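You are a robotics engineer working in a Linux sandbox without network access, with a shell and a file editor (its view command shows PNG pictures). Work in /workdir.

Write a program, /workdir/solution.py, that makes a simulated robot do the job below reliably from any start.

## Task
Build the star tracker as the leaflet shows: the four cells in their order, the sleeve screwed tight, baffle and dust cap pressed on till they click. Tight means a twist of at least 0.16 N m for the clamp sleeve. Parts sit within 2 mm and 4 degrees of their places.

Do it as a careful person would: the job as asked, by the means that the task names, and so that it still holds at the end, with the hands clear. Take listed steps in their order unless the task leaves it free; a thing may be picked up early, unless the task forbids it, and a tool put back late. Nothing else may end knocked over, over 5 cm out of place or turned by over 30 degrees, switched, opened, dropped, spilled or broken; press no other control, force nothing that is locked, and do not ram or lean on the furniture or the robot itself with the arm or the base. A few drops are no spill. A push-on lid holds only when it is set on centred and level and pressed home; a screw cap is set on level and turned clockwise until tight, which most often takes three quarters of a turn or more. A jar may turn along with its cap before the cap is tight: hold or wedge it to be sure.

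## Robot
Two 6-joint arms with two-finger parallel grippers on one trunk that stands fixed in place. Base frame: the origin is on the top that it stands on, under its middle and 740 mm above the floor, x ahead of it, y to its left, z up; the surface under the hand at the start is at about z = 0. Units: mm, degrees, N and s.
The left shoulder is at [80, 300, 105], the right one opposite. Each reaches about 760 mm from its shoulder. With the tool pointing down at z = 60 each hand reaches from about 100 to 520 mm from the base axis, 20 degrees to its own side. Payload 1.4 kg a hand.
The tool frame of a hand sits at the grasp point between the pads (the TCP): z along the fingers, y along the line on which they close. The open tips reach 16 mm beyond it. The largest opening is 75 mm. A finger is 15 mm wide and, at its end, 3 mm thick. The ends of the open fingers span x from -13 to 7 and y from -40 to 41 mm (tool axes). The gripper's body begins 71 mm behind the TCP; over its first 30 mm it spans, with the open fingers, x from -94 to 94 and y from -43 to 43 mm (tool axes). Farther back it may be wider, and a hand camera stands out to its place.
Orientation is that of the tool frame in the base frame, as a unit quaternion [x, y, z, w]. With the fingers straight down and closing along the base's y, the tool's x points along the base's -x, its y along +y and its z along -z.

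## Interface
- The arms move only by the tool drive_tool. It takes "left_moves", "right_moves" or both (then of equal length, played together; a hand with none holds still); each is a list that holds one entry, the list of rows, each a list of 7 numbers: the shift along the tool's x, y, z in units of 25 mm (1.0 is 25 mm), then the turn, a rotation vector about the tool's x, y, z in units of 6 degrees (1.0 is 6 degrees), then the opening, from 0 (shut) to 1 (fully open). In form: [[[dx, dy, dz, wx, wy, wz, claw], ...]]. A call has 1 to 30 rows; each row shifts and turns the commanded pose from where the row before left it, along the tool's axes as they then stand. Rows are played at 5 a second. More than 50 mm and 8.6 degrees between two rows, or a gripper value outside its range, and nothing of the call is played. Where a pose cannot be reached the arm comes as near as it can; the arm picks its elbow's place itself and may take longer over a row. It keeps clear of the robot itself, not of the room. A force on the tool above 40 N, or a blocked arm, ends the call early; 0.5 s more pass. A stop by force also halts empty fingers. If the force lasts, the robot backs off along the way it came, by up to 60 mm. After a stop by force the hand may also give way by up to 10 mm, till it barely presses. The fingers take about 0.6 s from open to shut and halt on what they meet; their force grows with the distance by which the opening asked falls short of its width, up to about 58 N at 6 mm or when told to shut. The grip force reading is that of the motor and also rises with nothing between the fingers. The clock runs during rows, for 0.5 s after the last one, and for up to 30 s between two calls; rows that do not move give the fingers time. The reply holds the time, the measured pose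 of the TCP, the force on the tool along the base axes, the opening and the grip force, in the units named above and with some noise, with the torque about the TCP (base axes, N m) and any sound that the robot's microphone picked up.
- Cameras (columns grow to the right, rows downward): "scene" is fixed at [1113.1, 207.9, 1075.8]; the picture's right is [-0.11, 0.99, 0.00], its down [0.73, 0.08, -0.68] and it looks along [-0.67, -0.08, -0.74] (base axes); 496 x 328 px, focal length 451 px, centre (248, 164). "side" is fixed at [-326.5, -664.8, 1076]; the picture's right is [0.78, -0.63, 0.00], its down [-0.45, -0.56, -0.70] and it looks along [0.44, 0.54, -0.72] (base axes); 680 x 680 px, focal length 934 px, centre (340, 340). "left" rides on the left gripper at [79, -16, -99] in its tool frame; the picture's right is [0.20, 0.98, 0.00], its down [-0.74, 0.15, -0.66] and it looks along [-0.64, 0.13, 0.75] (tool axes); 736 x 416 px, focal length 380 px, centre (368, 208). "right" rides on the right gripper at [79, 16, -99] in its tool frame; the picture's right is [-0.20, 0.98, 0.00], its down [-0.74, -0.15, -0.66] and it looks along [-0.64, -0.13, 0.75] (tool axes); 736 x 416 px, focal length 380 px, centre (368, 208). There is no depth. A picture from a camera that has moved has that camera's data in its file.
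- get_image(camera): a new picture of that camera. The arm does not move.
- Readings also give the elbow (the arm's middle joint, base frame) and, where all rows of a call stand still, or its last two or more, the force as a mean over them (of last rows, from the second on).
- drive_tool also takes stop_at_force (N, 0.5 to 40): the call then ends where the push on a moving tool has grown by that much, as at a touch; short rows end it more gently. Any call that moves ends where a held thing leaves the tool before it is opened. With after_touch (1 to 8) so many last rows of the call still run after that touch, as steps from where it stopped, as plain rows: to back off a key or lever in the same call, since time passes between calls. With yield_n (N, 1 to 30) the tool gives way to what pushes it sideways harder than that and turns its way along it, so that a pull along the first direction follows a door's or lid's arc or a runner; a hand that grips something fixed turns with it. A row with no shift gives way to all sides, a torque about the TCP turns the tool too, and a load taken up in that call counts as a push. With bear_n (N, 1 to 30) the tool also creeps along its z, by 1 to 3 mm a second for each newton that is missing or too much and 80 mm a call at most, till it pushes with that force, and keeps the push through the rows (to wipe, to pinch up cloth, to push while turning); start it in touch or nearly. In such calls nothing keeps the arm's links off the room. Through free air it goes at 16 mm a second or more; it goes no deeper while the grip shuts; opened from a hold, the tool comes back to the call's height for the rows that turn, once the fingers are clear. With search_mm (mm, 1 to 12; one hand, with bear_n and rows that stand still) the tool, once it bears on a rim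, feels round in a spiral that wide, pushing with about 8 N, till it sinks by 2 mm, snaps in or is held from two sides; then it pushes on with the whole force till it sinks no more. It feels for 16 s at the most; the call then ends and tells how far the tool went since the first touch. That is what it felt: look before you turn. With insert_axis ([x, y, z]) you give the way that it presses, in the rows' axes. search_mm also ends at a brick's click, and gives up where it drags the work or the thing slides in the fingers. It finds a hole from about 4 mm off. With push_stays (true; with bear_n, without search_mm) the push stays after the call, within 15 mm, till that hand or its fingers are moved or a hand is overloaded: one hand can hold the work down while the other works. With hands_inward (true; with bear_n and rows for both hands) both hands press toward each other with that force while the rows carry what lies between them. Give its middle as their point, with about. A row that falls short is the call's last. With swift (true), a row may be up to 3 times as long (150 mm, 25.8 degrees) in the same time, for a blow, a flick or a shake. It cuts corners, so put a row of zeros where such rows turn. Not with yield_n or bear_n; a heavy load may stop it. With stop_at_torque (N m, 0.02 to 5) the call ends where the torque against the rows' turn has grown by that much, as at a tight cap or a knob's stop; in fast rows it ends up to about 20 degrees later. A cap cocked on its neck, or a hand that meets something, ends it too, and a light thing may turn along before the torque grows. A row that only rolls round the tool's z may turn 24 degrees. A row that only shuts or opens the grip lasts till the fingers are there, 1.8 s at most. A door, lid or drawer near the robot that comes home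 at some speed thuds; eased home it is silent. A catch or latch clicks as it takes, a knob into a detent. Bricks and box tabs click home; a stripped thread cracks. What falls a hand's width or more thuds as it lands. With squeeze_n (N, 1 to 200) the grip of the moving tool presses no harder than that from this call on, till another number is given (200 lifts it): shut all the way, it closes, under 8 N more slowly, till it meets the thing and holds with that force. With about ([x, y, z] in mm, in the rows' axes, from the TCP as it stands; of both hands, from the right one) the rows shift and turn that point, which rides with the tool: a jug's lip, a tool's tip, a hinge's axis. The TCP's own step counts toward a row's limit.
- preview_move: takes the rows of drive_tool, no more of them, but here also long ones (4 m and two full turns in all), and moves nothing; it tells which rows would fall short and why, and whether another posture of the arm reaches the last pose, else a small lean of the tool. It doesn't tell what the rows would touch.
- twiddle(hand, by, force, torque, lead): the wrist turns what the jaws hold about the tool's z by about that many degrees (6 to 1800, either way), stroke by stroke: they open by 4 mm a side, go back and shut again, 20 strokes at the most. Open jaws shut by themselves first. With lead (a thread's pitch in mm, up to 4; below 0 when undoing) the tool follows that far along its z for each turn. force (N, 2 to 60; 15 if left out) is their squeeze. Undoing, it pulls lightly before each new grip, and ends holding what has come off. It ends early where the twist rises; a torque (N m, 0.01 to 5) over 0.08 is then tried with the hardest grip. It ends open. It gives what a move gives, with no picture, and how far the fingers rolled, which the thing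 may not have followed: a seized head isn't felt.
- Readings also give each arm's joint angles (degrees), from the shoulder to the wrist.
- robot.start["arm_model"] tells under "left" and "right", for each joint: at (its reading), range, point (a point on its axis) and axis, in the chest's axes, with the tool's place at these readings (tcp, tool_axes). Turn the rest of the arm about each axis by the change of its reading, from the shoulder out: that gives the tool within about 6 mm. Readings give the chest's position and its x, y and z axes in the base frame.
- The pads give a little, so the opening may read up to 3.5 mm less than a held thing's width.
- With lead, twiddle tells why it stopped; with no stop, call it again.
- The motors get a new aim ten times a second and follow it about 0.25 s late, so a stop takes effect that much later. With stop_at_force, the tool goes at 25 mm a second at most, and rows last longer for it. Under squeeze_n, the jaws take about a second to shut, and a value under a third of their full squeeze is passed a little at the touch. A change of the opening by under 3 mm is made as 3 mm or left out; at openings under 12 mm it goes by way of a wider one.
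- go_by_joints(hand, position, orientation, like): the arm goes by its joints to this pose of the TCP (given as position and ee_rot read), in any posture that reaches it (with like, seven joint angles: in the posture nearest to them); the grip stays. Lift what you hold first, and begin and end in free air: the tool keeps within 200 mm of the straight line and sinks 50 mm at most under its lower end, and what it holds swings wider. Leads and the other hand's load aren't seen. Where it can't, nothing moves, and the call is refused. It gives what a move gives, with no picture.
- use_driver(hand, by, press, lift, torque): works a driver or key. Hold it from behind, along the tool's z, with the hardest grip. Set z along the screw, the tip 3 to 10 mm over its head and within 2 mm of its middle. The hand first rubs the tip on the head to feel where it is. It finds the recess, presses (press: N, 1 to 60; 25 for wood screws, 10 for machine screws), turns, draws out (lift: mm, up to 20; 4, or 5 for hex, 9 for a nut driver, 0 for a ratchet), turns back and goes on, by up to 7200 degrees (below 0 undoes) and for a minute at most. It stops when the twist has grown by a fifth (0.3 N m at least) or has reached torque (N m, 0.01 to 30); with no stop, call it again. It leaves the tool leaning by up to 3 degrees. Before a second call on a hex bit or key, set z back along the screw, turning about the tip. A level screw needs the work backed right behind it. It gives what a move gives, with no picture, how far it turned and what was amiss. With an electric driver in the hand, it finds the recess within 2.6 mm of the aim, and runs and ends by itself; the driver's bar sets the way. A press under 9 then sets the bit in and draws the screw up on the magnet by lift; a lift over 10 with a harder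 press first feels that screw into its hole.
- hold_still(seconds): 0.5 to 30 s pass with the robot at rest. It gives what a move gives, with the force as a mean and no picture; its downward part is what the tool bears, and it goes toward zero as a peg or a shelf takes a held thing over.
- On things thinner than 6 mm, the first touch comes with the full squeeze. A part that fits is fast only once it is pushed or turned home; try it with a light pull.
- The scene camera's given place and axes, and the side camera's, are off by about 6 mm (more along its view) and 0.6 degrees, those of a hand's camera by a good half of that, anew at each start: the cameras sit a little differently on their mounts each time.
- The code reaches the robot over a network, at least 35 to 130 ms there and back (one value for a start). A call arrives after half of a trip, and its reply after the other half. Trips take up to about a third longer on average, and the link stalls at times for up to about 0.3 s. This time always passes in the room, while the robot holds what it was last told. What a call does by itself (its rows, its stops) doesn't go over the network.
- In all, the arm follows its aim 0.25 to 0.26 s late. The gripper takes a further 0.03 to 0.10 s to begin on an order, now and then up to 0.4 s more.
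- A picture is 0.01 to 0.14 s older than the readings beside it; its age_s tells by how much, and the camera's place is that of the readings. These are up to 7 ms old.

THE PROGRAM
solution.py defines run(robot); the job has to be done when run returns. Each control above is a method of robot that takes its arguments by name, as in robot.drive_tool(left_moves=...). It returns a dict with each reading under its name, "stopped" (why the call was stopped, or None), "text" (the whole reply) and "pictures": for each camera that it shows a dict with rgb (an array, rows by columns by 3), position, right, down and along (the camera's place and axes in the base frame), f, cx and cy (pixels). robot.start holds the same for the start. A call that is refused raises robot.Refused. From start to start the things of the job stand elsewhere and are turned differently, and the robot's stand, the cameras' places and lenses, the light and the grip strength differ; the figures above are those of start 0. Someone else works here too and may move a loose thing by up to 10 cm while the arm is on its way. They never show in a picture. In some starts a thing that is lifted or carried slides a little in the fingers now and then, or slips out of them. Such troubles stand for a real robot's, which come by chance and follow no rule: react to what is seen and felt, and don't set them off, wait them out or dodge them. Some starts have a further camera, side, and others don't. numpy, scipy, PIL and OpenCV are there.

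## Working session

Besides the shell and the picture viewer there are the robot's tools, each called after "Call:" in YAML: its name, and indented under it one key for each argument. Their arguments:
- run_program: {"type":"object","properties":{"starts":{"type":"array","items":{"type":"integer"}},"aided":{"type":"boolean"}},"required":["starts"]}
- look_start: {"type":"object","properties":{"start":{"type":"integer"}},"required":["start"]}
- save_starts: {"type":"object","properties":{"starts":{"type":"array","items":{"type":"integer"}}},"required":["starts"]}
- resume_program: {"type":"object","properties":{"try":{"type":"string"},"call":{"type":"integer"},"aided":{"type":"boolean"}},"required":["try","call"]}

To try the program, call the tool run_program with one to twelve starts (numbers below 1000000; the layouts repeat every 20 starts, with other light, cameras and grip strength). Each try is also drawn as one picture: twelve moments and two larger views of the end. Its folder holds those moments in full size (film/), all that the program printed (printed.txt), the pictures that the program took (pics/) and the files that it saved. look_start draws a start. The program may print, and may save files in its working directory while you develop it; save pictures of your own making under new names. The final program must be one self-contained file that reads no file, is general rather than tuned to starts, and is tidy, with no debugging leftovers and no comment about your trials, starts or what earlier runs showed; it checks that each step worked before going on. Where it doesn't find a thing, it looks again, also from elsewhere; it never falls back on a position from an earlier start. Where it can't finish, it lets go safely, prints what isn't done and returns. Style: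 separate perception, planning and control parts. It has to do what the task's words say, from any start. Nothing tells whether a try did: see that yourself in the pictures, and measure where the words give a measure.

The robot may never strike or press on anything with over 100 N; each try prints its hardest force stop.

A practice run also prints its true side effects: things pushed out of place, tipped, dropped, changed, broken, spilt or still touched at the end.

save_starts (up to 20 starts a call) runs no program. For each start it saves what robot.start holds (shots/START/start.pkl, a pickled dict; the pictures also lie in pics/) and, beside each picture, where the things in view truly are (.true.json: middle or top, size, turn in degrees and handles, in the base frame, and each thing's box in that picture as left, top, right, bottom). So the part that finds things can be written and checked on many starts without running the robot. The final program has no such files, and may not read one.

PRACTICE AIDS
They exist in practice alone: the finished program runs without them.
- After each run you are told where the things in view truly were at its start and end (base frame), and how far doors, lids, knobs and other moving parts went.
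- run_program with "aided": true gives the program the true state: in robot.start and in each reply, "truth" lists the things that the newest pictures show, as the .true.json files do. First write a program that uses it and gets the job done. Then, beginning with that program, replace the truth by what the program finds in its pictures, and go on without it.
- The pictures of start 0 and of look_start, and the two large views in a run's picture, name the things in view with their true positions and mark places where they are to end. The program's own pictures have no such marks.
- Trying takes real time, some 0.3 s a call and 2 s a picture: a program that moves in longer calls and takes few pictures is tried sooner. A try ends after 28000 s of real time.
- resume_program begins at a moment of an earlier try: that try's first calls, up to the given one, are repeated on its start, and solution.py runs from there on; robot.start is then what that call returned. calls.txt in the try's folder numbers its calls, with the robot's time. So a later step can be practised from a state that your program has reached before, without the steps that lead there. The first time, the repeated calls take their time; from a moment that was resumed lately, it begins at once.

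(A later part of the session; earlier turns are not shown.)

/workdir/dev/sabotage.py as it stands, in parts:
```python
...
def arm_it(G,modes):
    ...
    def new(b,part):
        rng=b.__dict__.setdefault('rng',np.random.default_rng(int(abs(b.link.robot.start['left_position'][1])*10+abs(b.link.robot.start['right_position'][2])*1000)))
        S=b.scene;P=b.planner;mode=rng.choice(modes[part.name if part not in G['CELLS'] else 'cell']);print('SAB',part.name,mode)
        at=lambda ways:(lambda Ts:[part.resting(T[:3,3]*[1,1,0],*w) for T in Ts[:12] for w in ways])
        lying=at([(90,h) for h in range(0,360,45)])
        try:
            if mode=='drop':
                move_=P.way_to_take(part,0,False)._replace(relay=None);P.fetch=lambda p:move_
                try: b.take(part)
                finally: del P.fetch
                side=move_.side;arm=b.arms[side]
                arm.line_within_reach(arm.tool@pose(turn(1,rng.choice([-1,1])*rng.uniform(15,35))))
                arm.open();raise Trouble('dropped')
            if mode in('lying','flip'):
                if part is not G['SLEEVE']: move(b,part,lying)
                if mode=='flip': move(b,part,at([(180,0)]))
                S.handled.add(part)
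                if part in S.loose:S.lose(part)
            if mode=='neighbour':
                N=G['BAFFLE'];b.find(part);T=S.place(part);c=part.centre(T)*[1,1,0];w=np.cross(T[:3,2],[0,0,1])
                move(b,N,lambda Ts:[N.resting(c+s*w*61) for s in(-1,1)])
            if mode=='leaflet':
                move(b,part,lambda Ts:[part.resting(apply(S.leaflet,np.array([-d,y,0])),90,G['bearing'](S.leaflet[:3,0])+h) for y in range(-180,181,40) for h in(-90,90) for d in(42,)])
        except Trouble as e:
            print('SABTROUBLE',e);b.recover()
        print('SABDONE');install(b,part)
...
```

```bash
cd /workdir/runs; for s in 90 91 93 95 96 88; do echo "--$s: $(grep '^SAB\|^TROUBLE\|HEARD.*thud' 032_start$s/out.txt | sed 's/; the commanded.*//;s/SABDONE/>/;s/SABTROUBLE/!/;s/TROUBLE/T:/;s/ cell//g;s/SAB /| /;s/the //g' | uniq -c | sed 's/^ *1 //;s/^ *//' | tr '\n' ' ' | cut -c1-1100)"; done; for s in 90 93; do sed -n '/SAB light baffle/,$p' 032_start$s/out.txt | grep -v ' jig\|^route\|^At the\|best_of\|pic ' | cut -c1-150 | head -48; echo; done
```

```text
--90: | filter flip ! sabotage has no way > | thick lens none > | aperture flip ! sabotage has no way > | thin lens none > | clamp sleeve drop ! a pose is out of reach > | light baffle flip ! stopped in row 18 (right hand): held thing left tool > T: light baffle is not where it was T: light baffle is not to be found T: light baffle is not where it was 2 T: light baffle is not to be found T: light baffle is not where it was T: light baffle is not to be found T: light baffle is not where it was 2 T: light baffle is not to be found 
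--91: | filter drop ! dropped > | thick lens flip > | aperture flip ! aperture is not where it was > | thin lens flip ! sabotage has no way > | clamp sleeve flip > | light baffle flip ! sabotage has no way > | dust cap none > 
--93: | filter drop ! dropped > | thick lens flip ! sabotage has no way > | aperture none > | thin lens flip ! sabotage has no way > | clamp sleeve leaflet ! sabotage has no way > | light baffle flip ! sabotage has no way > 10 T: light baffle is not seen in hand 
--95: | filter drop ! a pose is out of reach > | thick lens flip ! sabotage has no way > | aperture flip ! stopped in row 4 (left hand): held thing left tool > | thin lens none > | clamp sleeve drop ! dropped > | light baffle lying > 2 T: light baffle is not seen in hand | dust cap none > 
--96: | filter drop ! dropped > | thick lens flip ! sabotage has no way > | aperture flip ! sabotage has no way > | thin lens flip > | clamp sleeve leaflet > | light baffle drop ! dropped > | dust cap drop ! dropped > 
--88: | filter none > | thick lens flip ! sabotage has no way > | aperture none > T: aperture has moved T: stopped in row 7 (left hand): held thing left tool | thin lens none > | clamp sleeve leaflet > | light baffle flip ! sabotage has no way > 7 T: light baffle is not seen in hand | dust cap drop ! dropped > 
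SAB light baffle flip
fetch light baffle (inf, None, None) 0
   relay (np.float64(24.265015978530375), 'right', np.int64(32)) [ 240.  -408.    29.   -69.3   69.3   69.3]
   angle 49 75.0 [ 19.8 -10.  148.2  -5.5  -3.7   3.8]
     TRUE light baffle [369.0, -193.0, 72.0] tilt 0 z [44.0, 101.0]
   held [n84 sight0.65 e0.95 c0.98 s0.9]
STOP stopped in row 18 (right hand): the held thing left the tool; the commanded pose is now the measured one []
SABTROUBLE stopped in row 18 (right hand): the held thing left the tool; the commanded pose is now the measured one
SABDONE
== light baffle 0 737.4
     TRUE light baffle [337.0, -437.0, 31.0] tilt 61 z [-14.0, 77.0]
   ends light baffle [n224 sight0.94 e0.69 c1.00 s3.2] [n166 sight1.00 e0.31 c1.00 s1.9] 0.37
   found light baffle [ 514.7 -214.3   42.3  -81.5   45.6   98.1] [n224 sight0.94 e0.69 c1.00 s3.2]
fetch light baffle (np.float64(8.416296328664851), 'right', np.int64(29)) 0
   angle 28 75.0 [ 34.7  46.   79.1  60.7 -51.1 -84.4]
   loose light baffle None None
   lost light baffle None
TROUBLE the light baffle is not where it was
== light baffle 1 754.5
     TRUE leaflet [593.0, 30.0, 133.0] tilt 0 z [0.0, 265.0]
TROUBLE the light baffle is not to be found
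== light baffle 2 994.9
   ends light baffle [n237 sight1.00 e0.65 c1.00 s4.2] [n238 sight1.00 e0.12 c0.90 s1.6] 0.5
   found light baffle [ 557.1 -201.3   46.5  -82.6   33.3  114.9] [n237 sight1.00 e0.65 c1.00 s4.2]
fetch light baffle (np.float64(inf), 'left', np.int64(0)) 0
fetch light baffle (np.float64(28.538964092561475), 'right', np.int64(29)) 12
   angle 28 75.0 [  30.4   33.8   95.4   29.   -39.5 -103.7]
   loose light baffle [n223 sight1.00 e0.10 c0.61 s1.0] False
   lost light baffle [n223 sight1.00 e0.10 c0.61 s1.0]
TROUBLE the light baffle is not where it was
== light baffle 3 1011.5
TROUBLE the light baffle is not to be found
== light baffle 4 1250.3
     TRUE leaflet [594.0, 31.0, 133.0] tilt 0 z [0.0, 265.0]
TROUBLE the light baffle is not to be found
== light baffle 5 1482.1
   ends light baffle [n124 sight0.77 e0.64 c0.90 s4.8] [n204 sight0.89 e0.17 c0.60 s1.8] 0.43
   found light baffle [ 290.6 -367.7   37.3   18.1   60.5  -25.3] [n124 sight0.77 e0.64 c0.90 s4.8]
fetch light baffle (np.float64(5.461486861451722), 'right', np.int64(37)) 0
   angle 84 75.0 [-15.5  -6.9 129.4  38.9  -5.9  14.6]
   loose light baffle [n147 sight0.94 e0.31 c0.91 s2.7] False
   lost light baffle [n147 sight0.94 e0.31 c0.91 s2.7]
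TROUBLE the light baffle is not where it was
== light baffle 6 1556.0
TROUBLE the light baffle is not to be found
== light baffle 7 1789.0
   ends light baffle [n240 sight1.00 e0.75 c0.90 s4.1] [n240 sight1.00 e0.39 c0.98 s2.6] 0.28
   found light baffle [509.8 -86.6  41.1 -83.   30.2 112.8] [n240 sight1.00 e0.75 c0.90 s4.1]

SAB light baffle flip
fetch light baffle (inf, None, None) 0
   relay (np.float64(24.1956485607136), 'right', np.int64(32)) [220.2 199.8  29.   35.2  84.9 -35.2]
   angle 49 75.0 [ 22.6  -4.7 143.1  -8.9   5.2  -4.6]
     TRUE light baffle [391.0, -150.0, 71.0] tilt 1 z [43.0, 100.0]
   held [n84 sight0.65 e0.92 c0.97 s0.9]
     TRUE light baffle [241.0, 182.0, 73.0] tilt 89 z [36.0, 110.0]
   held [n84 sight0.65 e0.86 c1.00 s0.8]
     TRUE light baffle [237.0, 180.0, 28.0] tilt 90 z [-6.0, 63.0]
   loose light baffle [n236 sight1.00 e0.85 c1.00 s0.7] True
   ends light baffle [n236 sight1.00 e0.85 c1.00 s0.7] [n155 sight1.00 e0.66 c0.94 s0.7] 0.23
fetch light baffle (inf, None, None) 0
   relay (inf, None, None) False
SABTROUBLE sabotage has no way
SABDONE
== light baffle 0 760.9
fetch light baffle (np.float64(4.774335252839427), 'left', np.int64(38)) 0
   angle 91 75.0 [-36.6   1.8 125.2  52.2   1.2  10.6]
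   ends light baffle [n153 sight1.00 e0.78 c0.92 s0.9] [n200 sight0.87 e0.20 c0.83 s0.5] 0.79
   ends light baffle [n152 sight1.00 e0.92 c0.87 s1.1] [n226 sight1.00 e0.31 c0.78 s0.9] 1.35
     TRUE light baffle [238.0, 180.0, 72.0] tilt 90 z [38.0, 106.0]
   held [n84 sight0.57 e0.68 c0.77 s0.8]
   slide 0.6
     TRUE light baffle [282.0, -27.0, 177.0] tilt 2 z [148.0, 206.0]
   held [n85 sight0.58 e0.59 c0.74 s0.8]
   slid? [n84 sight0.57 e0.57 c0.74 s0.6]
TROUBLE the light baffle is not seen in the hand
== light baffle 1 794.7
     TRUE light baffle [281.0, -26.0, 176.0] tilt 2 z [147.0, 206.0]
   held [n83 sight0.56 e0.59 c0.73 s1.1]
   slid? [n105 sight0.74 e0.50 c0.81 s3.4]
TROUBLE the light baffle is not seen in the hand
== light baffle 2 800.9
     TRUE light baffle [281.0, -26.0, 176.0] tilt 3 z [146.0, 206.0]
   held [n84 sight0.57 e0.58 c0.74 s0.8]
   slid? [n87 sight0.59 e0.54 c0.74 s1.1]
     TRUE light baffle [383.0, 142.0, 78.0] tilt 90 z [44.0, 112.0]
   held [n84 sight0.57 e0.73 c0.78 s0.8]
     TRUE light baffle [388.0, 142.0, 29.0] tilt 90 z [-5.0, 63.0]
   loose light baffle [n153 sight1.00 e0.73 c0.91 s0.2] True
fetch light baffle (np.float64(7.335272267794319), 'left', np.int64(38)) 0
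   angle 91 75.0 [-26.8  32.1  85.1  61.9   1.5   3.9]
     TRUE light baffle [389.0, 143.0, 71.0] tilt 90 z [37.0, 105.0]
   held [n80 sight0.54 e0.65 c0.73 s0.5]
   slid? [n80 sight0.54 e0.66 c0.73 s0.3]
TROUBLE the light baffle is not seen in the hand
== light baffle 3 846.7
     TRUE light baffle [389.0, 143.0, 111.0] tilt 90 z [77.0, 146.0]
```

```bash
cd /workdir/dev; export OMP_NUM_THREADS=1 OPENBLAS_NUM_THREADS=1; for s in 93 88 95; do grep -B4 -m2 'TROUBLE the light baffle is not seen' ../runs/032_start$s/out.txt | grep 'pic\|held' | tr '\n' ' '; echo; done; sed -n '/SAB light baffle/,$p' ../runs/032_start90/out.txt | grep -m2 -A1 'pic' | tr '\n' ' ';  grep -B3 -m1 'found light baffle \[ 514' ../runs/032_start90/out.txt | grep pic
```

```text
   held [n85 sight0.58 e0.59 c0.74 s0.8]    held [n83 sight0.56 e0.59 c0.73 s1.1] 
   held [n85 sight0.56 e0.44 c0.77 s0.7]    held [n86 sight0.57 e0.50 c0.78 s0.2] 
   held [n87 sight0.57 e0.53 c0.79 s0.5]    held [n88 sight0.58 e0.56 c0.70 s0.8] 
  pic 77 call 445 right   pic 78 call 447 right   pic 79 call 456 right   pic 81 call 463 right
```

```bash
cd /workdir; wc -l src/*.py; cat src/p0_head.py src/p1_things.py
```

```text
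   154 src/p0_head.py
   187 src/p1_things.py
   327 src/p2_view.py
   444 src/p3_scene.py
   350 src/p4_plan.py
   181 src/p5_control.py
   378 src/p6_task.py
  2021 total
"""Builds the star tracker on its jig.

The file has five parts: geometry and arm model, models of the things, perception, planning,
and control with the task on top. Lengths are in mm, angles in degrees, forces in N.
"""
from collections import namedtuple
from contextlib import suppress

import cv2
import numpy as np
from scipy.spatial.distance import cdist
from scipy.spatial.transform import Rotation

inv = np.linalg.inv
norm = np.linalg.norm


class Trouble(Exception):
    """A step did not work; the caller may look again and repeat it."""


# ======================================================================================
# Geometry and arm model
# ======================================================================================

UP = np.array([0.0, 0.0, 1.0])
TOOL_DOWN = np.diag([-1.0, 1.0, -1.0])


def turn(axis, degrees):
    """Rotation about the axis 0, 1 or 2; takes arrays of angles too."""
    a = np.radians(np.asarray(degrees, float))
    i, j = (axis + 1) % 3, (axis + 2) % 3
    R = np.zeros(a.shape + (3, 3))
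    R[..., axis, axis] = 1
    R[..., i, i] = R[..., j, j] = np.cos(a)
    R[..., j, i] = np.sin(a)
    R[..., i, j] = -np.sin(a)
    return R


def pose(R=np.eye(3), p=(0, 0, 0)):
    R, p = np.asarray(R, float), np.asarray(p, float)
    T = np.zeros(np.broadcast_shapes(R.shape[:-2], p.shape[:-1]) + (4, 4))
    T[..., :3, :3], T[..., :3, 3], T[..., 3, 3] = R, p, 1
    return T


def apply(T, points):
    return points @ T[:3, :3].T + T[:3, 3]


def shifted(T, by):
    return pose(T[..., :3, :3], T[..., :3, 3] + by)


def from_twist(x):
    """Pose from a shift and a rotation vector."""
    return pose(Rotation.from_rotvec(np.array(x[3:], float), degrees=True).as_matrix(), x[:3])


def to_twist(T):
    turned = Rotation.from_matrix(T[..., :3, :3]).as_rotvec(degrees=True)
    return np.concatenate([T[..., :3, 3], turned], -1)


def between(A, B, step=10.0):
    """Poses along the straight line from A to B, without A."""
    x = to_twist(inv(A) @ B)
    n = int(max(1, np.ceil(norm(x[:3]) / step), np.ceil(norm(x[3:]) * 3 / step)))
    return np.array([A @ from_twist(x * i / n) for i in range(1, n + 1)])


def tool_pose(p, heading, tilt=0.0):
    """Fingers down, closing level; a positive tilt points them toward the heading."""
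    return pose(turn(2, heading) @ turn(1, -np.asarray(tilt, float)) @ TOOL_DOWN, p)


def bearing(v):
    return np.degrees(np.arctan2(v[..., 1], v[..., 0]))


def angle_between(a, b):
    return np.degrees(np.arctan2(norm(np.cross(a, b)), np.dot(a, b)))


def upright_turn(axis, to=UP):
    """The least rotation that brings the axis onto `to`."""
    w = np.cross(axis, to)
    return from_twist(np.r_[0, 0, 0, w / max(norm(w), 1e-9) * angle_between(axis, to)])[:3, :3]


class Kinematics:
    """One arm. Its joints are: bearing, shoulder, elbow, wrist pitch, wrist yaw and roll."""

    LIMITS = np.array([[-145, 145], [-88, 118], [2, 175], [-88, 88], [-88, 88], [-118, 118]], float)

    def __init__(self, model, chest):
        point = np.array(model["point"]) + chest
        at = model["at"]
        self.foot = np.r_[point[0, :2], 0.0]
        self.shoulder = np.array([norm(point[1, :2] - point[0, :2]), 0, point[1, 2]])
        self.upper = norm(point[3] - point[1])
        fore = point[4] - point[3]
        self.fore = norm(fore)
        self.fore_bend = angle_between(fore, UP) - at[1] - at[3]
        yaw_axis = np.array(model["axis"][5])
        self.wrist = norm(np.cross(point[4] - point[5], yaw_axis))
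        centre = point[5] + yaw_axis * (yaw_axis @ (point[4] - point[5]))
        self.hand = np.array(model["tool_axes"]) @ (np.array(model["tcp"]) + chest - centre) * [1, 0, 1]

    def chain(self, q):
        """The places of shoulder, elbow, pitch joint and yaw joint, and the tool's pose."""
        q = np.asarray(q, float)
        plane = turn(2, q[..., 0])
        pitch = q[..., 1] + q[..., 2] + q[..., 3]
        places = [self.foot + plane @ self.shoulder]
        for length, lean in ((self.upper, q[..., 1]),
                             (self.fore, q[..., 1] + q[..., 2] + self.fore_bend),
                             (self.wrist, pitch)):
            places.append(places[-1] + length * (plane @ turn(1, lean))[..., 2])
        R = plane @ turn(1, pitch - 180) @ turn(0, q[..., 4]) @ TOOL_DOWN @ turn(2, q[..., 5])
        return places, pose(R, places[-1] + R @ self.hand)

    def forward(self, q):
        return self.chain(q)[1]

    def inverse(self, T):
        """Joints for tool poses, whatever their limits; NaN where out of reach."""
        centre = T[..., :3, 3] - T[..., :3, :3] @ self.hand - self.foot
        azimuth = bearing(centre)
        R = turn(2, -azimuth) @ T[..., :3, :3]
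        yaw = np.degrees(np.arcsin(np.clip(R[..., 1, 2], -1, 1)))
        pitch = np.degrees(np.arctan2(R[..., 0, 2], R[..., 2, 2])) % 360
        rest = np.swapaxes(turn(1, pitch - 180) @ turn(0, yaw) @ TOOL_DOWN, -1, -2) @ R
        out = norm(centre[..., :2], axis=-1) - self.shoulder[0] - self.wrist * np.sin(np.radians(pitch))
        high = centre[..., 2] - self.shoulder[2] - self.wrist * np.cos(np.radians(pitch))
        with np.errstate(invalid="ignore"):
            bend = np.arccos((out ** 2 + high ** 2 - self.upper ** 2 - self.fore ** 2)
                             / (2 * self.upper * self.fore))
        lean = np.degrees(np.arctan2(out, high) - np.arctan2(self.fore * np.sin(bend),
                                                             self.upper + self.fore * np.cos(bend)))
        elbow = np.degrees(bend) - self.fore_bend
        return np.stack([azimuth, lean, elbow, pitch - lean - elbow, yaw, bearing(rest[..., 0])], -1)

    def jacobian(self, q):
        """Shift (mm) and turn (degrees) of the tool in the base frame for a degree of each joint."""
        T, moved = self.forward(q), self.forward(q + 0.01 * np.eye(6))
        return to_twist(pose(moved[:, :3, :3] @ T[:3, :3].T, moved[:, :3, 3] - T[:3, 3])).T / 0.01

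    def margin(self, q):
        """Degrees left to the nearest end of a joint; very low where out of reach."""
        left = np.minimum(q - self.LIMITS[:, 0], self.LIMITS[:, 1] - q).min(-1)
        return np.nan_to_num(left, nan=-999.0)
from p0_head import *  # build: drop


# ======================================================================================
# Models of the things
# ======================================================================================

RED, GREEN, BLUE, GOLD, BLACK, MID, WHITE = (1 << i for i in range(7))
DARK, LIGHT, GREY, ANY = BLACK | MID, MID | WHITE, BLACK | MID | WHITE, 127


class Shape:
    """Solids with their colours, and the edges that a camera sees of them.

    tubes: (inner radius, outer radius, foot, top, colour) round the z axis
    boxes: (low corner, high corner, colour)
    rings: (radius, z);  walls: (radius, foot, top);  lines: (end, end)
    """

    SPACING = 2.5

    def __init__(self, tubes=(), rings=(), walls=(), boxes=(), lines=()):
        self.tubes, self.rings, self.walls = list(tubes), list(rings), list(walls)
        self.boxes, self.lines = list(boxes), list(lines)
        edges = [self._ring(*ring) for ring in self.rings] + [self._line(*ends, 2.0) for ends in self.lines]
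        self.fixed_edges = np.vstack(edges + [np.zeros((0, 6))])
        ends = [[s * r, s * r, z] for _, r, foot, top, _ in self.tubes for s, z in ((-1, foot), (1, top))]
        ends = np.array(ends + [end for box in self.boxes for end in box[:2]], float)
        self.middle = (ends.min(0) + ends.max(0)) / 2
        self.span = norm(np.ptp(ends, axis=0)) / 2

    def _ring(self, radius, z):
        t = np.linspace(0, 2 * np.pi, int(2 * np.pi * radius / self.SPACING), endpoint=False)
        return np.c_[radius * np.cos(t), radius * np.sin(t), 0 * t + z, -np.sin(t), np.cos(t), 0 * t]

    def _line(self, a, b, sparse=1.0):
        a, along = np.array(a, float), np.subtract(b, a)
        n = int(max(2, norm(along) / self.SPACING / sparse))
        return np.c_[a + np.outer(np.arange(1, n + 1) / (n + 1), along), np.tile(along / norm(along), (n, 1))]

    def topped(self, other, z):
        """This shape with a round one set on its axis at the height z."""
        return Shape(self.tubes + [(ri, ro, a + z, b + z, c) for ri, ro, a, b, c in other.tubes],
                     self.rings + [(r, h + z) for r, h in other.rings],
                     self.walls + [(r, a + z, b + z) for r, a, b in other.walls], self.boxes, self.lines)

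    def edges(self, eye):
        """Points on the edges and their tangents, hidden ones included."""
        edges = [self.fixed_edges]
        for radius, foot, top in self.walls:
            half = np.arccos(min(1.0, radius / norm(eye[:2])))
            for side in (-half, half):
                x, y = radius * turn(2, bearing(eye) + np.degrees(side))[:2, 0]
                edges.append(self._line((x, y, foot), (x, y, top)))
        edges = np.vstack(edges)
        return edges[:, :3], edges[:, 3:]

    def cast(self, eye, rays, skin=0.25):
        """How far each ray runs till it meets a solid, and the colours there; grazed faces mirror the room."""
        rays = np.where(np.abs(rays) < 1e-9, 1e-9, rays)
        a, b = (rays[:, :2] ** 2).sum(1), rays[:, :2] @ eye[:2]

        def within(radius):
            half = np.sqrt(np.maximum(b * b - a * (eye[:2] @ eye[:2] - radius ** 2), 0))
            return (-b - half) / a, (-b + half) / a, half / radius

        spans = []
        for inner, outer, foot, top, colour in self.tubes:
            planes = (np.array([[foot + skin], [top - skin]]) - eye[2]) / rays[:, 2]
            enter, leave, steepness = within(outer - skin)
            steepness = np.where(enter > planes.min(0), steepness, np.abs(rays[:, 2]))
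            enter, leave = np.maximum(enter, planes.min(0)), np.minimum(leave, planes.max(0))
            if inner:
                bore = within(inner + skin)
                enter = np.where((enter > bore[0]) & (enter < bore[1]), bore[1], enter)
            spans.append((enter, leave, np.where(steepness < 0.3, colour | MID, colour)))
        for low, high, colour in self.boxes:
            planes = np.array([np.add(low, skin) - eye, np.subtract(high, skin) - eye])[:, None] / rays
            spans.append((planes.min(0).max(1), planes.max(0).min(1), colour))
        distance, colours = np.full(len(rays), np.inf), 0
        for enter, leave, colour in spans:
            nearer = (enter > 0) & (enter < leave) & (enter < distance)
            distance, colours = np.where(nearer, enter, distance), np.where(nearer, colour, colours)
        return distance, colours.astype(np.uint8)


def rectangle(x0, x1, y, z):
    corners = [(x0, -y, z), (x1, -y, z), (x1, y, z), (x0, y, z)]
    return [(corners[i - 1], corners[i]) for i in range(4)]


PLATE = (-60.2, -70.2, 0.5), (60.2, 70.2, 6.5)
HOUSING = (-36.2, -36.2, 0), (36.2, 36.2, 45)
CLAMPS = (-13, -52, 0), (13, 52, 21)
JIG = Shape(tubes=[(16.4, 24, 51.5, 62, GREY), (15.4, 21, 48, 60.6, GREY), (0, 16, 48, 56, ANY)],
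            rings=[(23.9, 62), (16.4, 62), (15.4, 60.6), (24, 51.5)],
            walls=[(24, 51.5, 62)],
            boxes=[(*PLATE, DARK), (*HOUSING, GOLD | DARK), (*CLAMPS, GREY),
                   ((-33.1, -33.1, 0), (33.1, 33.1, 48.1), GOLD | DARK),
                   ((-57.8, -50.3, 6), (-46.6, 50.3, 7.8), GREY), ((-36.4, -22, 14), (-35, 22, 38), GREY)],
            lines=rectangle(-60.2, 60.2, 70.2, 6.5) + rectangle(-60.2, 60.2, 70.2, 0.5)
            + rectangle(-57.8, -46.6, 50.3, 7.8) + rectangle(-36.2, 36.2, 36.2, 45)
            + rectangle(-33.1, 33.1, 33.1, 48.1) + rectangle(-7.1, 7.1, 7.1, 56))

MAST = Shape(tubes=[(0, 55, 0, 45, ANY), (0, 42, 0, 130, ANY), (0, 20, 0, 700, ANY)])

# The leaflet's board, from the middle of its foot edge; spots of its print: across, up the slope, colour.
LEAFLET_LEAN, LEAFLET_WIDTH, LEAFLET_SLOPE = 32, 420, 315
LEAFLET_PRINT = ([(-101 + 8 * a, 49 + 8 * b, RED) for a in (-1, 1) for b in (-1, 1)]
                 + [(-101 + 18 * a, 49 + 18 * b, GOLD) for a in (-1, 1) for b in (-1, 1)]
                 + [(-101 + 33 * a, 49 + 26 * b, DARK) for a in (-1, 1) for b in (-1, 1)]
                 + [(102, 51, DARK), (103, 33, GOLD), (102, 85, RED), (152, 149, GREEN), (-152, 145, RED),
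                    (53, 240, RED), (-50, 238, BLUE), (150, 235, GOLD)]
                 + [(across, 50, WHITE) for across in (-170, -40, 0, 40, 170)])


class Part:
    """A round part; its frame sits in the middle of its foot.

    seat: height of its foot in the finished tracker;  rim: height that the foot must clear on the way there
    proud: how much higher it rests until it is screwed or pressed home
    clue: colours, their height and their least half width, by which it is spotted
    bands: where the fingers may take it: lowest height of their tips, height of the grip, range of angles to the axis
    """

    def __init__(self, name, shape, seat, rim, proud, clue, bands, widths):
        self.name, self.shape, self.seat, self.rim, self.proud = name, shape, seat, rim, proud
        self.clue, self.bands, self.widths = clue, bands, widths
        self.radius = max(tube[1] for tube in shape.tubes)
        self.height = 2 * shape.middle[2]

    def fits(self, gap):
        """Whether fingers shut to this gap may have it between them."""
        return any(-5 < gap - width < 3 for width in self.widths)

    def centre(self, T):
        return apply(T, self.shape.middle)

    def settled(self, T):
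        """The nearest pose in which it stands or lies on the table."""
        tilt = 90 * round(angle_between(T[:3, 2], UP) / 90)
        return self.resting(self.centre(T) * [1, 1, 0], tilt, bearing(T[:3, 2]) * (tilt == 90))

    def resting(self, place, tilt=0.0, heading=0.0):
        """Its pose with the middle over `place`, tilted toward the heading, touching the height of `place`."""
        R = turn(2, heading) @ turn(1, tilt)
        lowest = min(z * R[2, 2] - r * abs(R[2, 0]) for _, r, *ends, _ in self.shape.tubes for z in ends)
        return pose(R, np.r_[(place - R @ self.shape.middle)[:2], place[2] - lowest])


def cell(name, height, seat, colour, window, clue):
    """A ring with a spigot under it and a chamfered bore; `window` is the radius of what shows on the bore's floor."""
    floor = height - 5.35
    shape = Shape(tubes=[(16.4, 22.5, 5.2, height, colour), (15.3, 17, 5.2, height - 1.3, colour | DARK),
                         (12.5, 15, 0, 6, colour), (0, 16, 5.5, floor, DARK if colour == LIGHT else ANY)],
                  rings=[(22.5, height), (22.5, 5.2), (16.4, height), (15.3, height - 1.3), (15, floor),
                         (window, floor), (15, 0.5)],
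                  walls=[(22.5, 5.2, height)])
    return Part(name, shape, seat, seat + 5, 0, clue, [(7.5, (height + 8) / 2, 0, 180)], [45])


# In the leaflet's order.
CELLS = [cell("filter cell", 17, 57, RED, 12.5, (RED, 13, 2.5)),
         cell("thick lens cell", 25, 69, BLUE, 12.5, (BLUE, 18, 2.5)),
         cell("aperture cell", 16, 89, LIGHT, 4.9, (DARK, 11, 3.5)),
         cell("thin lens cell", 20, 100, GREEN, 12.5, (GREEN, 15, 2.5))]
SLEEVE = Part("clamp sleeve",
              Shape(tubes=[(25.4, 27.9, 0, 71, DARK), (24.2, 26, 1.3, 70, DARK), (14, 26, 67.5, 71, DARK),
                           (20.4, 24, 70, 79, GREY), (19.2, 21, 70, 77.7, GREY)],
                    rings=[(27.8, 0), (25.4, 0), (24.2, 1.3), (27.9, 71), (24, 71), (14, 71), (24, 79),
                           (20.4, 79), (19.2, 77.7)],
                    walls=[(27.8, 0, 42), (28.2, 43, 66), (24, 71, 79)]),
              53, 120, 3, (DARK, 28, 9), [(8, 26, 20, 90), (12, 40, 40, 180), (12, 54, 0, 60)], [56.5])
BAFFLE = Part("light baffle",
              Shape(tubes=[(26.5, 29, 16.2, 56, LIGHT), (26.2, 27.2, 17, 55.6, BLACK), (0, 27, 16.5, 18, DARK),
                           (16, 24, 7.1, 17, LIGHT), (16, 19, 0, 8, LIGHT)],
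                    rings=[(29, 56), (26.5, 56), (29, 16.2), (24, 7.1)],
                    walls=[(29, 16, 56)]),
              125, 132, 4, (BLACK, 54, 5), [(18, 35, 0, 180)], [58])
CAP = Part("dust cap",
           Shape(tubes=[(0, 25.5, 0.7, 7, RED | DARK), (0, 29, 6, 9, RED), (0, 14, 8, 22.1, RED | GREY),
                        (0, 13, 8, 23, RED | DARK)],
                 rings=[(25.5, 0.7), (29, 6), (29, 9), (14, 22.1), (13, 23)],
                 walls=[(14, 10, 22)]),
           175, 181, 4, (RED, 13, 4), [(12, 17, 0, 45), (0, 8, 90, 180)], [28, 58])
PARTS = CELLS + [SLEEVE, BAFFLE, CAP]
SHAPES = {p.name: p.shape for p in PARTS}  # build: drop
```

```bash
cd /workdir; cat src/p2_view.py
```

```text
from p1_things import *  # build: drop


# ======================================================================================
# Perception
# ======================================================================================

def moved(T, step):
    """The pose shifted, and turned about its own origin, in the base's axes."""
    return pose(from_twist(step)[:3, :3] @ T[:3, :3], T[:3, 3] + step[:3])


def offset(T, origin):
    """The step that takes `origin` to T."""
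    return to_twist(pose(T[..., :3, :3] @ origin[:3, :3].T, T[..., :3, 3] - origin[:3, 3]))


def carried(lever):
    """Maps a body's step at one point to its step at a point that lies `lever` further."""
    A = np.eye(6)
    A[:3, 3:] = np.cross(np.eye(3), np.radians(lever)).T
    return A


def spread(sigmas, R=np.eye(3)):
    """Covariance of a step, from its standard deviations in the axes R."""
    A = np.kron(np.eye(2), R) * np.array(sigmas, float)
    return A @ A.T


def lookup(image, pixels):
    pixels = pixels.astype(np.float32)
    return cv2.remap(image, pixels[..., 0], pixels[..., 1], cv2.INTER_LINEAR, borderMode=cv2.BORDER_REPLICATE)


def colour_kinds(rgb, white):
    """Sorts the pixels into a few colours."""
    r, g, b = np.moveaxis(cv2.GaussianBlur(rgb.astype(np.float32), (0, 0), 1.0) / white + 0.02, -1, 0)
    kinds = np.select([(r > 1.9 * g) & (r > 1.6 * b), (g > 1.45 * r) & (g > 1.15 * b),
                       (b > 1.7 * r) & (b > 1.3 * g), (r > 1.8 * b) & (g > 1.4 * b),
                       r + g + b < 0.9, r + g + b < 1.6],
                      [RED, GREEN, BLUE, GOLD, BLACK, MID], WHITE)
    return kinds.astype(np.uint8)


class View:
    """A picture, with the pose of its camera."""

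    FLANK = 2.5

    def __init__(self, picture, camera):
        self.rgb, self.focal = picture["rgb"], picture["f"]
        self.centre = np.array([picture["cx"], picture["cy"]]) - 0.5
        self.camera = camera
        self.light = cv2.GaussianBlur((self.rgb.astype(np.float32) / 255) ** 2.2 + 0.002, (0, 0), 0.6)
        gx, gy = (cv2.Sobel(self.light ** 0.25, cv2.CV_32F, *way, scale=1 / 8) for way in ((1, 0), (0, 1)))
        xx, xy, yy = ((a * b).mean(2) for a, b in ((gx, gx), (gx, gy), (gy, gy)))
        self.faint = max(0.008, 2.5 * np.sqrt(np.median(xx + yy)))
        xx, xy, yy = (cv2.GaussianBlur(m, (0, 0), 1.5) for m in (xx, xy, yy))
        self.grain = np.dstack([xx - yy, 2 * xy]) / (xx + yy + self.faint ** 2)[..., None]
        self.kinds = None

    def hide(self, polygons, white):
        """Leaves out the border and what these convex solids cover."""
        covered = np.ones(self.rgb.shape[:2], np.uint8)
        covered[1:-1, 1:-1] = 0
        for corners in polygons:
            cv2.fillConvexPoly(covered, cv2.convexHull(self.project(corners).round().astype(np.int32)), 1)
        usable = cv2.dilate(covered, np.ones((7, 7), np.uint8)) == 0
        self.kinds = colour_kinds(self.rgb, white) * usable
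        self.grain *= usable[..., None]

    def project(self, points):
        local = (points - self.camera[:3, 3]) @ self.camera[:3, :3]
        return local[..., :2] / np.maximum(local[..., 2:], 5.0) * self.focal + self.centre

    def rays(self, pixels):
        flat = (pixels - self.centre) / self.focal
        rays = np.concatenate([flat, np.ones_like(flat[..., :1])], -1) @ self.camera[:3, :3].T
        return rays / norm(rays, axis=-1, keepdims=True)

    def at(self, image, pixels):
        x, y = np.moveaxis(np.rint(pixels).astype(int), -1, 0)
        return image[y.clip(0, image.shape[0] - 1), x.clip(0, image.shape[1] - 1)]

    def cast(self, shape, T, rays):
        return shape.cast(apply(inv(T), self.camera[:3, 3]), rays @ T[:3, :3])

    def shows(self, points, border=0):
        """Whether each point lies in the picture, or within so many mm of it."""
        depth = ((points - self.camera[:3, 3]) @ self.camera[:3, 2])[..., None]
        margin = border * self.focal / np.maximum(depth, 20)
        return ((depth > 20) & (np.abs(self.project(points) - self.centre) < self.centre + margin)).all(-1)

    def patches(self, colours, z, thickness):
        """Where the picture has thick patches of these colours, taken to lie at the height z."""
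        depth = cv2.distanceTransform((self.kinds & colours > 0).astype(np.uint8), cv2.DIST_L2, 3)[::3, ::3]
        rows, columns = np.nonzero(depth > 1.5)
        rays = self.rays(3.0 * np.c_[columns, rows])
        distance = (z - self.camera[2, 3]) / np.minimum(rays[:, 2], -1e-3)
        points = self.camera[:3, 3] + distance[:, None] * rays
        widths = depth[rows, columns] * distance / self.focal * (distance > 0) * (distance < 620)
        found = []
        while len(widths) and widths.max() > thickness:
            best = widths.argmax()
            found.append(points[best])
            widths *= norm(rays - rays[best], axis=1) * distance[best] > 35
        return found

    def normals(self, points, tangents):
        along = self.project(points + 0.1 * tangents) - self.project(points)
        return along[:, ::-1] * [1, -1] / (norm(along, axis=1, keepdims=True) + 1e-9)

    def outline(self, shape, T, others=()):
        """The edge points that no solid hides, and the edges' normals in the picture."""
        points, tangents = shape.edges(apply(inv(T), self.camera[:3, 3]))
        points, tangents = apply(T, points), tangents @ T[:3, :3].T
        distance = norm(points - self.camera[:3, 3], axis=1)
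        rays = (points - self.camera[:3, 3]) / distance[:, None]
        free = np.all([self.cast(*thing, rays)[0] > distance for thing in [(shape, T), *others]], 0)
        return points[free], self.normals(points[free], tangents[free])

    def face(self, shape, T, points, others=()):
        """A grid of pixels that the thing covers between these points, and the colours that it may have there."""
        if not len(points):
            return np.zeros((0, 2)), np.zeros(0, np.uint8)
        corners = self.project(points)
        pixels = np.stack(np.meshgrid(*np.linspace(corners.min(0), corners.max(0), 22).T), -1).reshape(-1, 2)
        distance, colours = self.cast(shape, T, self.rays(pixels))
        telling = (colours > 0) & (colours != ANY)
        for thing in others:
            telling &= self.cast(*thing, self.rays(pixels))[0] > distance
        return pixels[telling], colours[telling]

    def slide(self, shape, T, reach, others=()):
        """The pose within `reach` across the line of sight that matches best, and how well."""
        points, normals = self.outline(shape, T, others)
        near = self.shows(points, reach / 2)
        points, normals = points[near], normals[near]
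        pixels, colours = self.face(shape, T, points, others)
        if len(points) < 10 or len(pixels) < 5:
            return T, -1.0
        middle = points.mean(0)
        distance = norm(middle - self.camera[:3, 3])
        most = np.ceil(reach * self.focal / distance / 2)
        steps = 2.0 * np.arange(-most, most + 1)
        shifts = np.stack(np.meshgrid(steps, steps), -1).reshape(-1, 1, 2)
        few, fewer = slice(0, None, 1 + len(points) // 150), slice(0, None, 1 + len(pixels) // 120)
        nx, ny = normals[few].T
        grain = self.at(self.grain, self.project(points[few]) + shifts)
        kinds = self.at(self.kinds, pixels[fewer] + shifts)
        match = ((grain * np.c_[nx * nx - ny * ny, 2 * nx * ny]).sum(2).mean(1)
                 + 0.5 * np.where(kinds & colours[fewer], 1, -1.0 * (kinds > 0)).mean(1))
        ray = self.rays(self.project(middle) + shifts[match.argmax(), 0])
        return shifted(T, self.camera[:3, 3] + distance * ray - middle), match.max()

    def flanks(self, points, normals, things):
        """The colours that the solids may show a little before and a little behind each edge."""
        rays = self.rays(self.project(points) + np.multiply.outer([-self.FLANK, self.FLANK], normals))
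        distance, colours = np.array([self.cast(*thing, rays.reshape(-1, 3)) for thing in things]).swapaxes(0, 1)
        colours = np.take_along_axis(colours, distance.argmin(0)[None], 0).astype(np.uint8)
        return np.where(colours, colours, ANY).reshape(2, -1, 1)

    def nearest_edges(self, points, normals, reach, things=()):
        """How many pixels along its normal each point lies from an edge; NaN where there is none."""
        across = np.arange(-reach - 1, reach + 1.01, 0.5)
        line = self.project(points)[:, None] + across[:, None] * normals[:, None]
        along = normals[:, None, ::-1] * [1, -1]
        profile = sum(lookup(self.light, line + k * along) for k in (-2, -1, 0, 1, 2)) / 5
        slope, contrast = (np.sqrt(((p[:, 2:] - p[:, :-2]) ** 2).mean(2)) for p in (profile, profile ** 0.25))
        before, here, after = slope[:, :-2], slope[:, 1:-1], slope[:, 2:]
        contrast, across = contrast[:, 1:-1], across[2:-2]
        peaks = (here >= before) & (here > after) & (contrast > self.faint)
        if things:
            for side, colours in zip((-self.FLANK, self.FLANK), self.flanks(points, normals, things)):
                peaks &= (self.at(self.kinds, line[:, 2:-2] + side * normals[:, None]) & colours) > 0
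        liking = peaks * np.sqrt(contrast) * np.exp(-1.4 * (across / reach) ** 2)
        best = np.arange(len(points)), liking.argmax(1)
        bend = np.minimum(before + after - 2 * here, -1e-9)
        place = across + 0.25 * (before - after) / bend
        return np.where(peaks[best], place[best], np.nan)

    def gradients(self, points, normals, origin):
        """Pixels along the normals for each unit of a step about the origin."""
        local = (points - self.camera[:3, 3]) @ self.camera[:3, :3]
        slope = np.c_[normals, -(normals * local[:, :2]).sum(1) / local[:, 2]] * self.focal / local[:, 2:]
        slope = slope @ self.camera[:3, :3].T
        return np.c_[slope, np.radians(np.cross(points - origin, slope))]

    def usable_outline(self, shape, T, others):
        points, normals = self.outline(shape, T, others)
        usable = self.at(self.kinds, self.project(points)) > 0
        return points[usable], normals[usable], len(points)

    def fit(self, shape, T, expected, covariance, others=(), reaches=(8, 7, 6, 5, 4, 3, 2.5, 2, 2)):
        """Draws the shape's edges onto the picture's, starting from T."""
        prior, information = inv(covariance), np.zeros((6, 6))
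        for reach in reaches:
            points, normals, _ = self.usable_outline(shape, T, others)
            if len(points) < 10:
                break
            gaps = self.nearest_edges(points, normals, reach, [(shape, T), *others])
            found = ~np.isnan(gaps)
            J, gaps = self.gradients(points, normals, T[:3, 3])[found], gaps[found]
            step = np.zeros(6)
            for _ in range(5):
                weights = 1 / (1 + ((gaps - J @ step) * 5 / reach) ** 2)
                information = J.T @ (J * weights[:, None])
                step = np.linalg.solve(information + prior, J.T @ (weights * gaps) - prior @ offset(T, expected))
            T = moved(T, step)
        return Match(self, shape, T, information, others, expected, covariance)

    def polish(self, match, shape, others):
        """Shakes a fit, in case it has caught on neighbouring edges; the harder the less of the thing is seen."""
        for count, shake in enumerate(np.random.default_rng(0).normal(size=(6 if match.points > 160 else 18, 6))):
            if not 0.2 < match.edge_share < 0.86:
                break
            if count < 6:
                step = np.linalg.cholesky(inv(match.information / (3 * match.points) + match.prior)) @ shake
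            else:
                step = shake * [2.5, 2.5, 2.5, 0, 0, 0]
            other = self.fit(shape, moved(match.pose, step), match.expected, match.covariance, others,
                             (6, 5, 4, 3, 2, 2))
            match = max(match, other, key=lambda m: m.merit)
        return match


class Match:
    """A fitted pose, with what speaks for it; `rests` tells that the thing was taken to rest on the table."""

    def __init__(self, view, shape, T, information, others, expected, covariance):
        self.view, self.shape, self.pose, self.information, self.rests = view, shape, T, information, False
        self.expected, self.covariance, self.prior = expected, covariance, inv(covariance)
        points, normals, whole = view.usable_outline(shape, T, others)
        self.points, self.in_sight = len(points), len(points) / max(whole, 1)
        gaps = view.nearest_edges(points, normals, 2.5, [(shape, T), *others]) if len(points) else [np.nan]
        close = np.maximum(0.9, 0.55 * view.focal / norm(points - view.camera[:3, 3], axis=1))
        self.confirmed = points[np.abs(gaps) < close]
        self.edge_share = len(self.confirmed) / max(len(points), 1)
        pixels, colours = view.face(shape, T, points, others)
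        kinds = view.at(view.kinds, pixels)
        self.colour_share = ((kinds & colours) > 0).sum() / max((kinds > 0).sum(), 1)
        away = offset(T, expected)
        self.surprise = np.sqrt(away @ self.prior @ away)
        self.quality = self.edge_share * self.colour_share * min(1.0, self.points / 50)
        self.merit = self.quality - 0.002 * self.surprise ** 2

    def coverage(self):
        """The share of the whole outline, hidden or not, that lies on edges; lines that coincide count once."""
        pixels = self.view.project(self.view.outline(self.shape, self.pose)[0])
        weights = 1 / (cdist(pixels, pixels) < 6).sum(1)
        confirmed = (cdist(pixels, self.view.project(self.confirmed)) < 0.1).any(1)
        return weights @ confirmed / weights.sum()

    def __repr__(self): return f"[n{self.points} sight{self.in_sight:.2f} e{self.edge_share:.2f} c{self.colour_share:.2f} s{self.surprise:.1f}]"  # debug


class Hand:
    """The fingers as the hand's camera sees them; they show how that camera sits on the tool."""

    # Corners of a finger: x, distance outward from its pad, z.
    TIP, TIP_OUT, TIP_BACK = (5.9, 0.4, 16.3), (5.85, 2.8, 15.2), (-5.6, -0.5, 14.0)
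    KNEE, HIP, HEEL = (6.05, 7.4, -11.7), (6.3, 25.0, -54.4), (3.4, 25.7, -61.0)
    FIN, FIN_OUT = (-50.8, 2.1, -34.2), (-29.75, 23.9, -62.4)
    SLIDE = [(5.6, -28, -63.1), (5.0, 0, -62.9)]
    PAD = np.array([0.0, 0.0, 8.0])

    def __init__(self, mount):
        self.nominal = self.mount = mount
        self.near = np.sign(mount[1, 3])
        self.brightest, self.white = 0, None
        self.agreement = 0.0

    @staticmethod
    def corners(points, side, gap):
        return (np.array(points, float) + [0, gap / 2, 0]) * [1, side, 1]

    def solids(self, gap):
        """Convex pieces that cover the gripper, in the tool's frame."""
        tip = [self.TIP, self.TIP_OUT, self.TIP_BACK, self.KNEE, (6, 0, -12), (-30, 1, -12), (-26, 5, -12)]
        root = tip[3:] + [self.HIP, self.HEEL, self.FIN, (-90, 2, -62), (-85, 24, -62), (6, 1, -62)]
        slide = [(x, y, z) for x in (-3, 7) for y in (-37, 25) for z in (-63, -72)]
        body = [(x, y, z) for x, z in ((-3, -69.3), (20, -95)) for y in (-60, 60)]
        return ([self.corners(piece, side, gap) for piece in (tip, root) for side in (-1, 1)]
                + [self.corners(slide, -self.near, gap), np.array(body)])

    def edges(self, gap):
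        """Points on the silhouette, and tangents that have the finger on one and the same side."""
        near, far = self.near, -self.near
        pieces = [(self.KNEE, self.TIP_OUT, near, 0.1, 0.9), (self.HIP, self.KNEE, near, 0.1, 0.9),
                  (self.FIN_OUT, self.HEEL, near, 0.4, 0.95), (self.TIP_BACK, self.FIN, near, 0.08, 0.8),
                  (self.TIP_OUT, self.KNEE, far, 0.1, 0.9), (self.KNEE, self.HIP, far, 0.1, 0.8),
                  (self.FIN, self.TIP_BACK, far, 0.35, 0.95), (*self.SLIDE, far, 0.05, 0.35)]
        points, tangents = [], []
        for a, b, side, first, last in pieces:
            a, b = self.corners([a, b], side, gap)
            points.append(a + np.outer(np.linspace(first, last, 12), b - a))
            tangents.append(np.tile(far * (b - a) / norm(b - a), (12, 1)))
        return np.vstack(points), np.vstack(tangents)

    def calibrate(self, picture, gap):
        """Fits the mount to the open, empty fingers, against the brightest background so far: the table."""
        self.brightest = np.maximum(self.brightest, picture["rgb"])
        self.white = 0.96 * np.median(self.brightest[:len(self.brightest) // 2], (0, 1))
        view = View(dict(picture, rgb=self.brightest), self.nominal)
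        grey = view.light.mean(2) ** 0.25
        points, tangents = self.edges(gap)
        normals = view.normals(points, tangents)
        grid = np.meshgrid(*(np.arange(-most, most + 1, 1.5) for most in (6, 6, 12)))
        shifts = np.stack(grid, -1).reshape(-1, 3) @ self.nominal[:3, :3].T
        pixels = view.project(points + shifts[:, None])
        contrast = (lookup(grey, pixels + 6 * normals) - lookup(grey, pixels - 6 * normals)).clip(-0.2, 0.2)
        T = pose(p=self.nominal[:3, 3] + shifts[contrast.mean(1).argmax()])
        prior = inv(spread([2, 2, 4, 0.3, 0.3, 0.3], self.nominal[:3, :3]))
        home = pose(p=self.nominal[:3, 3])
        for reach in (10, 8, 6, 4, 3, 2, 2):
            seen = apply(T @ inv(home), points)
            gaps = view.nearest_edges(seen, normals, reach)
            found = ~np.isnan(gaps)
            J, step = view.gradients(seen, normals, T[:3, 3])[found], np.zeros(6)
            for _ in range(5):
                weights = 1 / (1 + ((gaps[found] - J @ step) * 4 / reach) ** 2)
                step = np.linalg.solve(J.T @ (J * weights[:, None]) + prior,
                                       J.T @ (weights * gaps[found]) - prior @ offset(T, home))
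            T = moved(T, step)
        self.mount = home @ inv(T) @ self.nominal
        self.agreement = (np.abs(gaps) < 0.8).mean()
```

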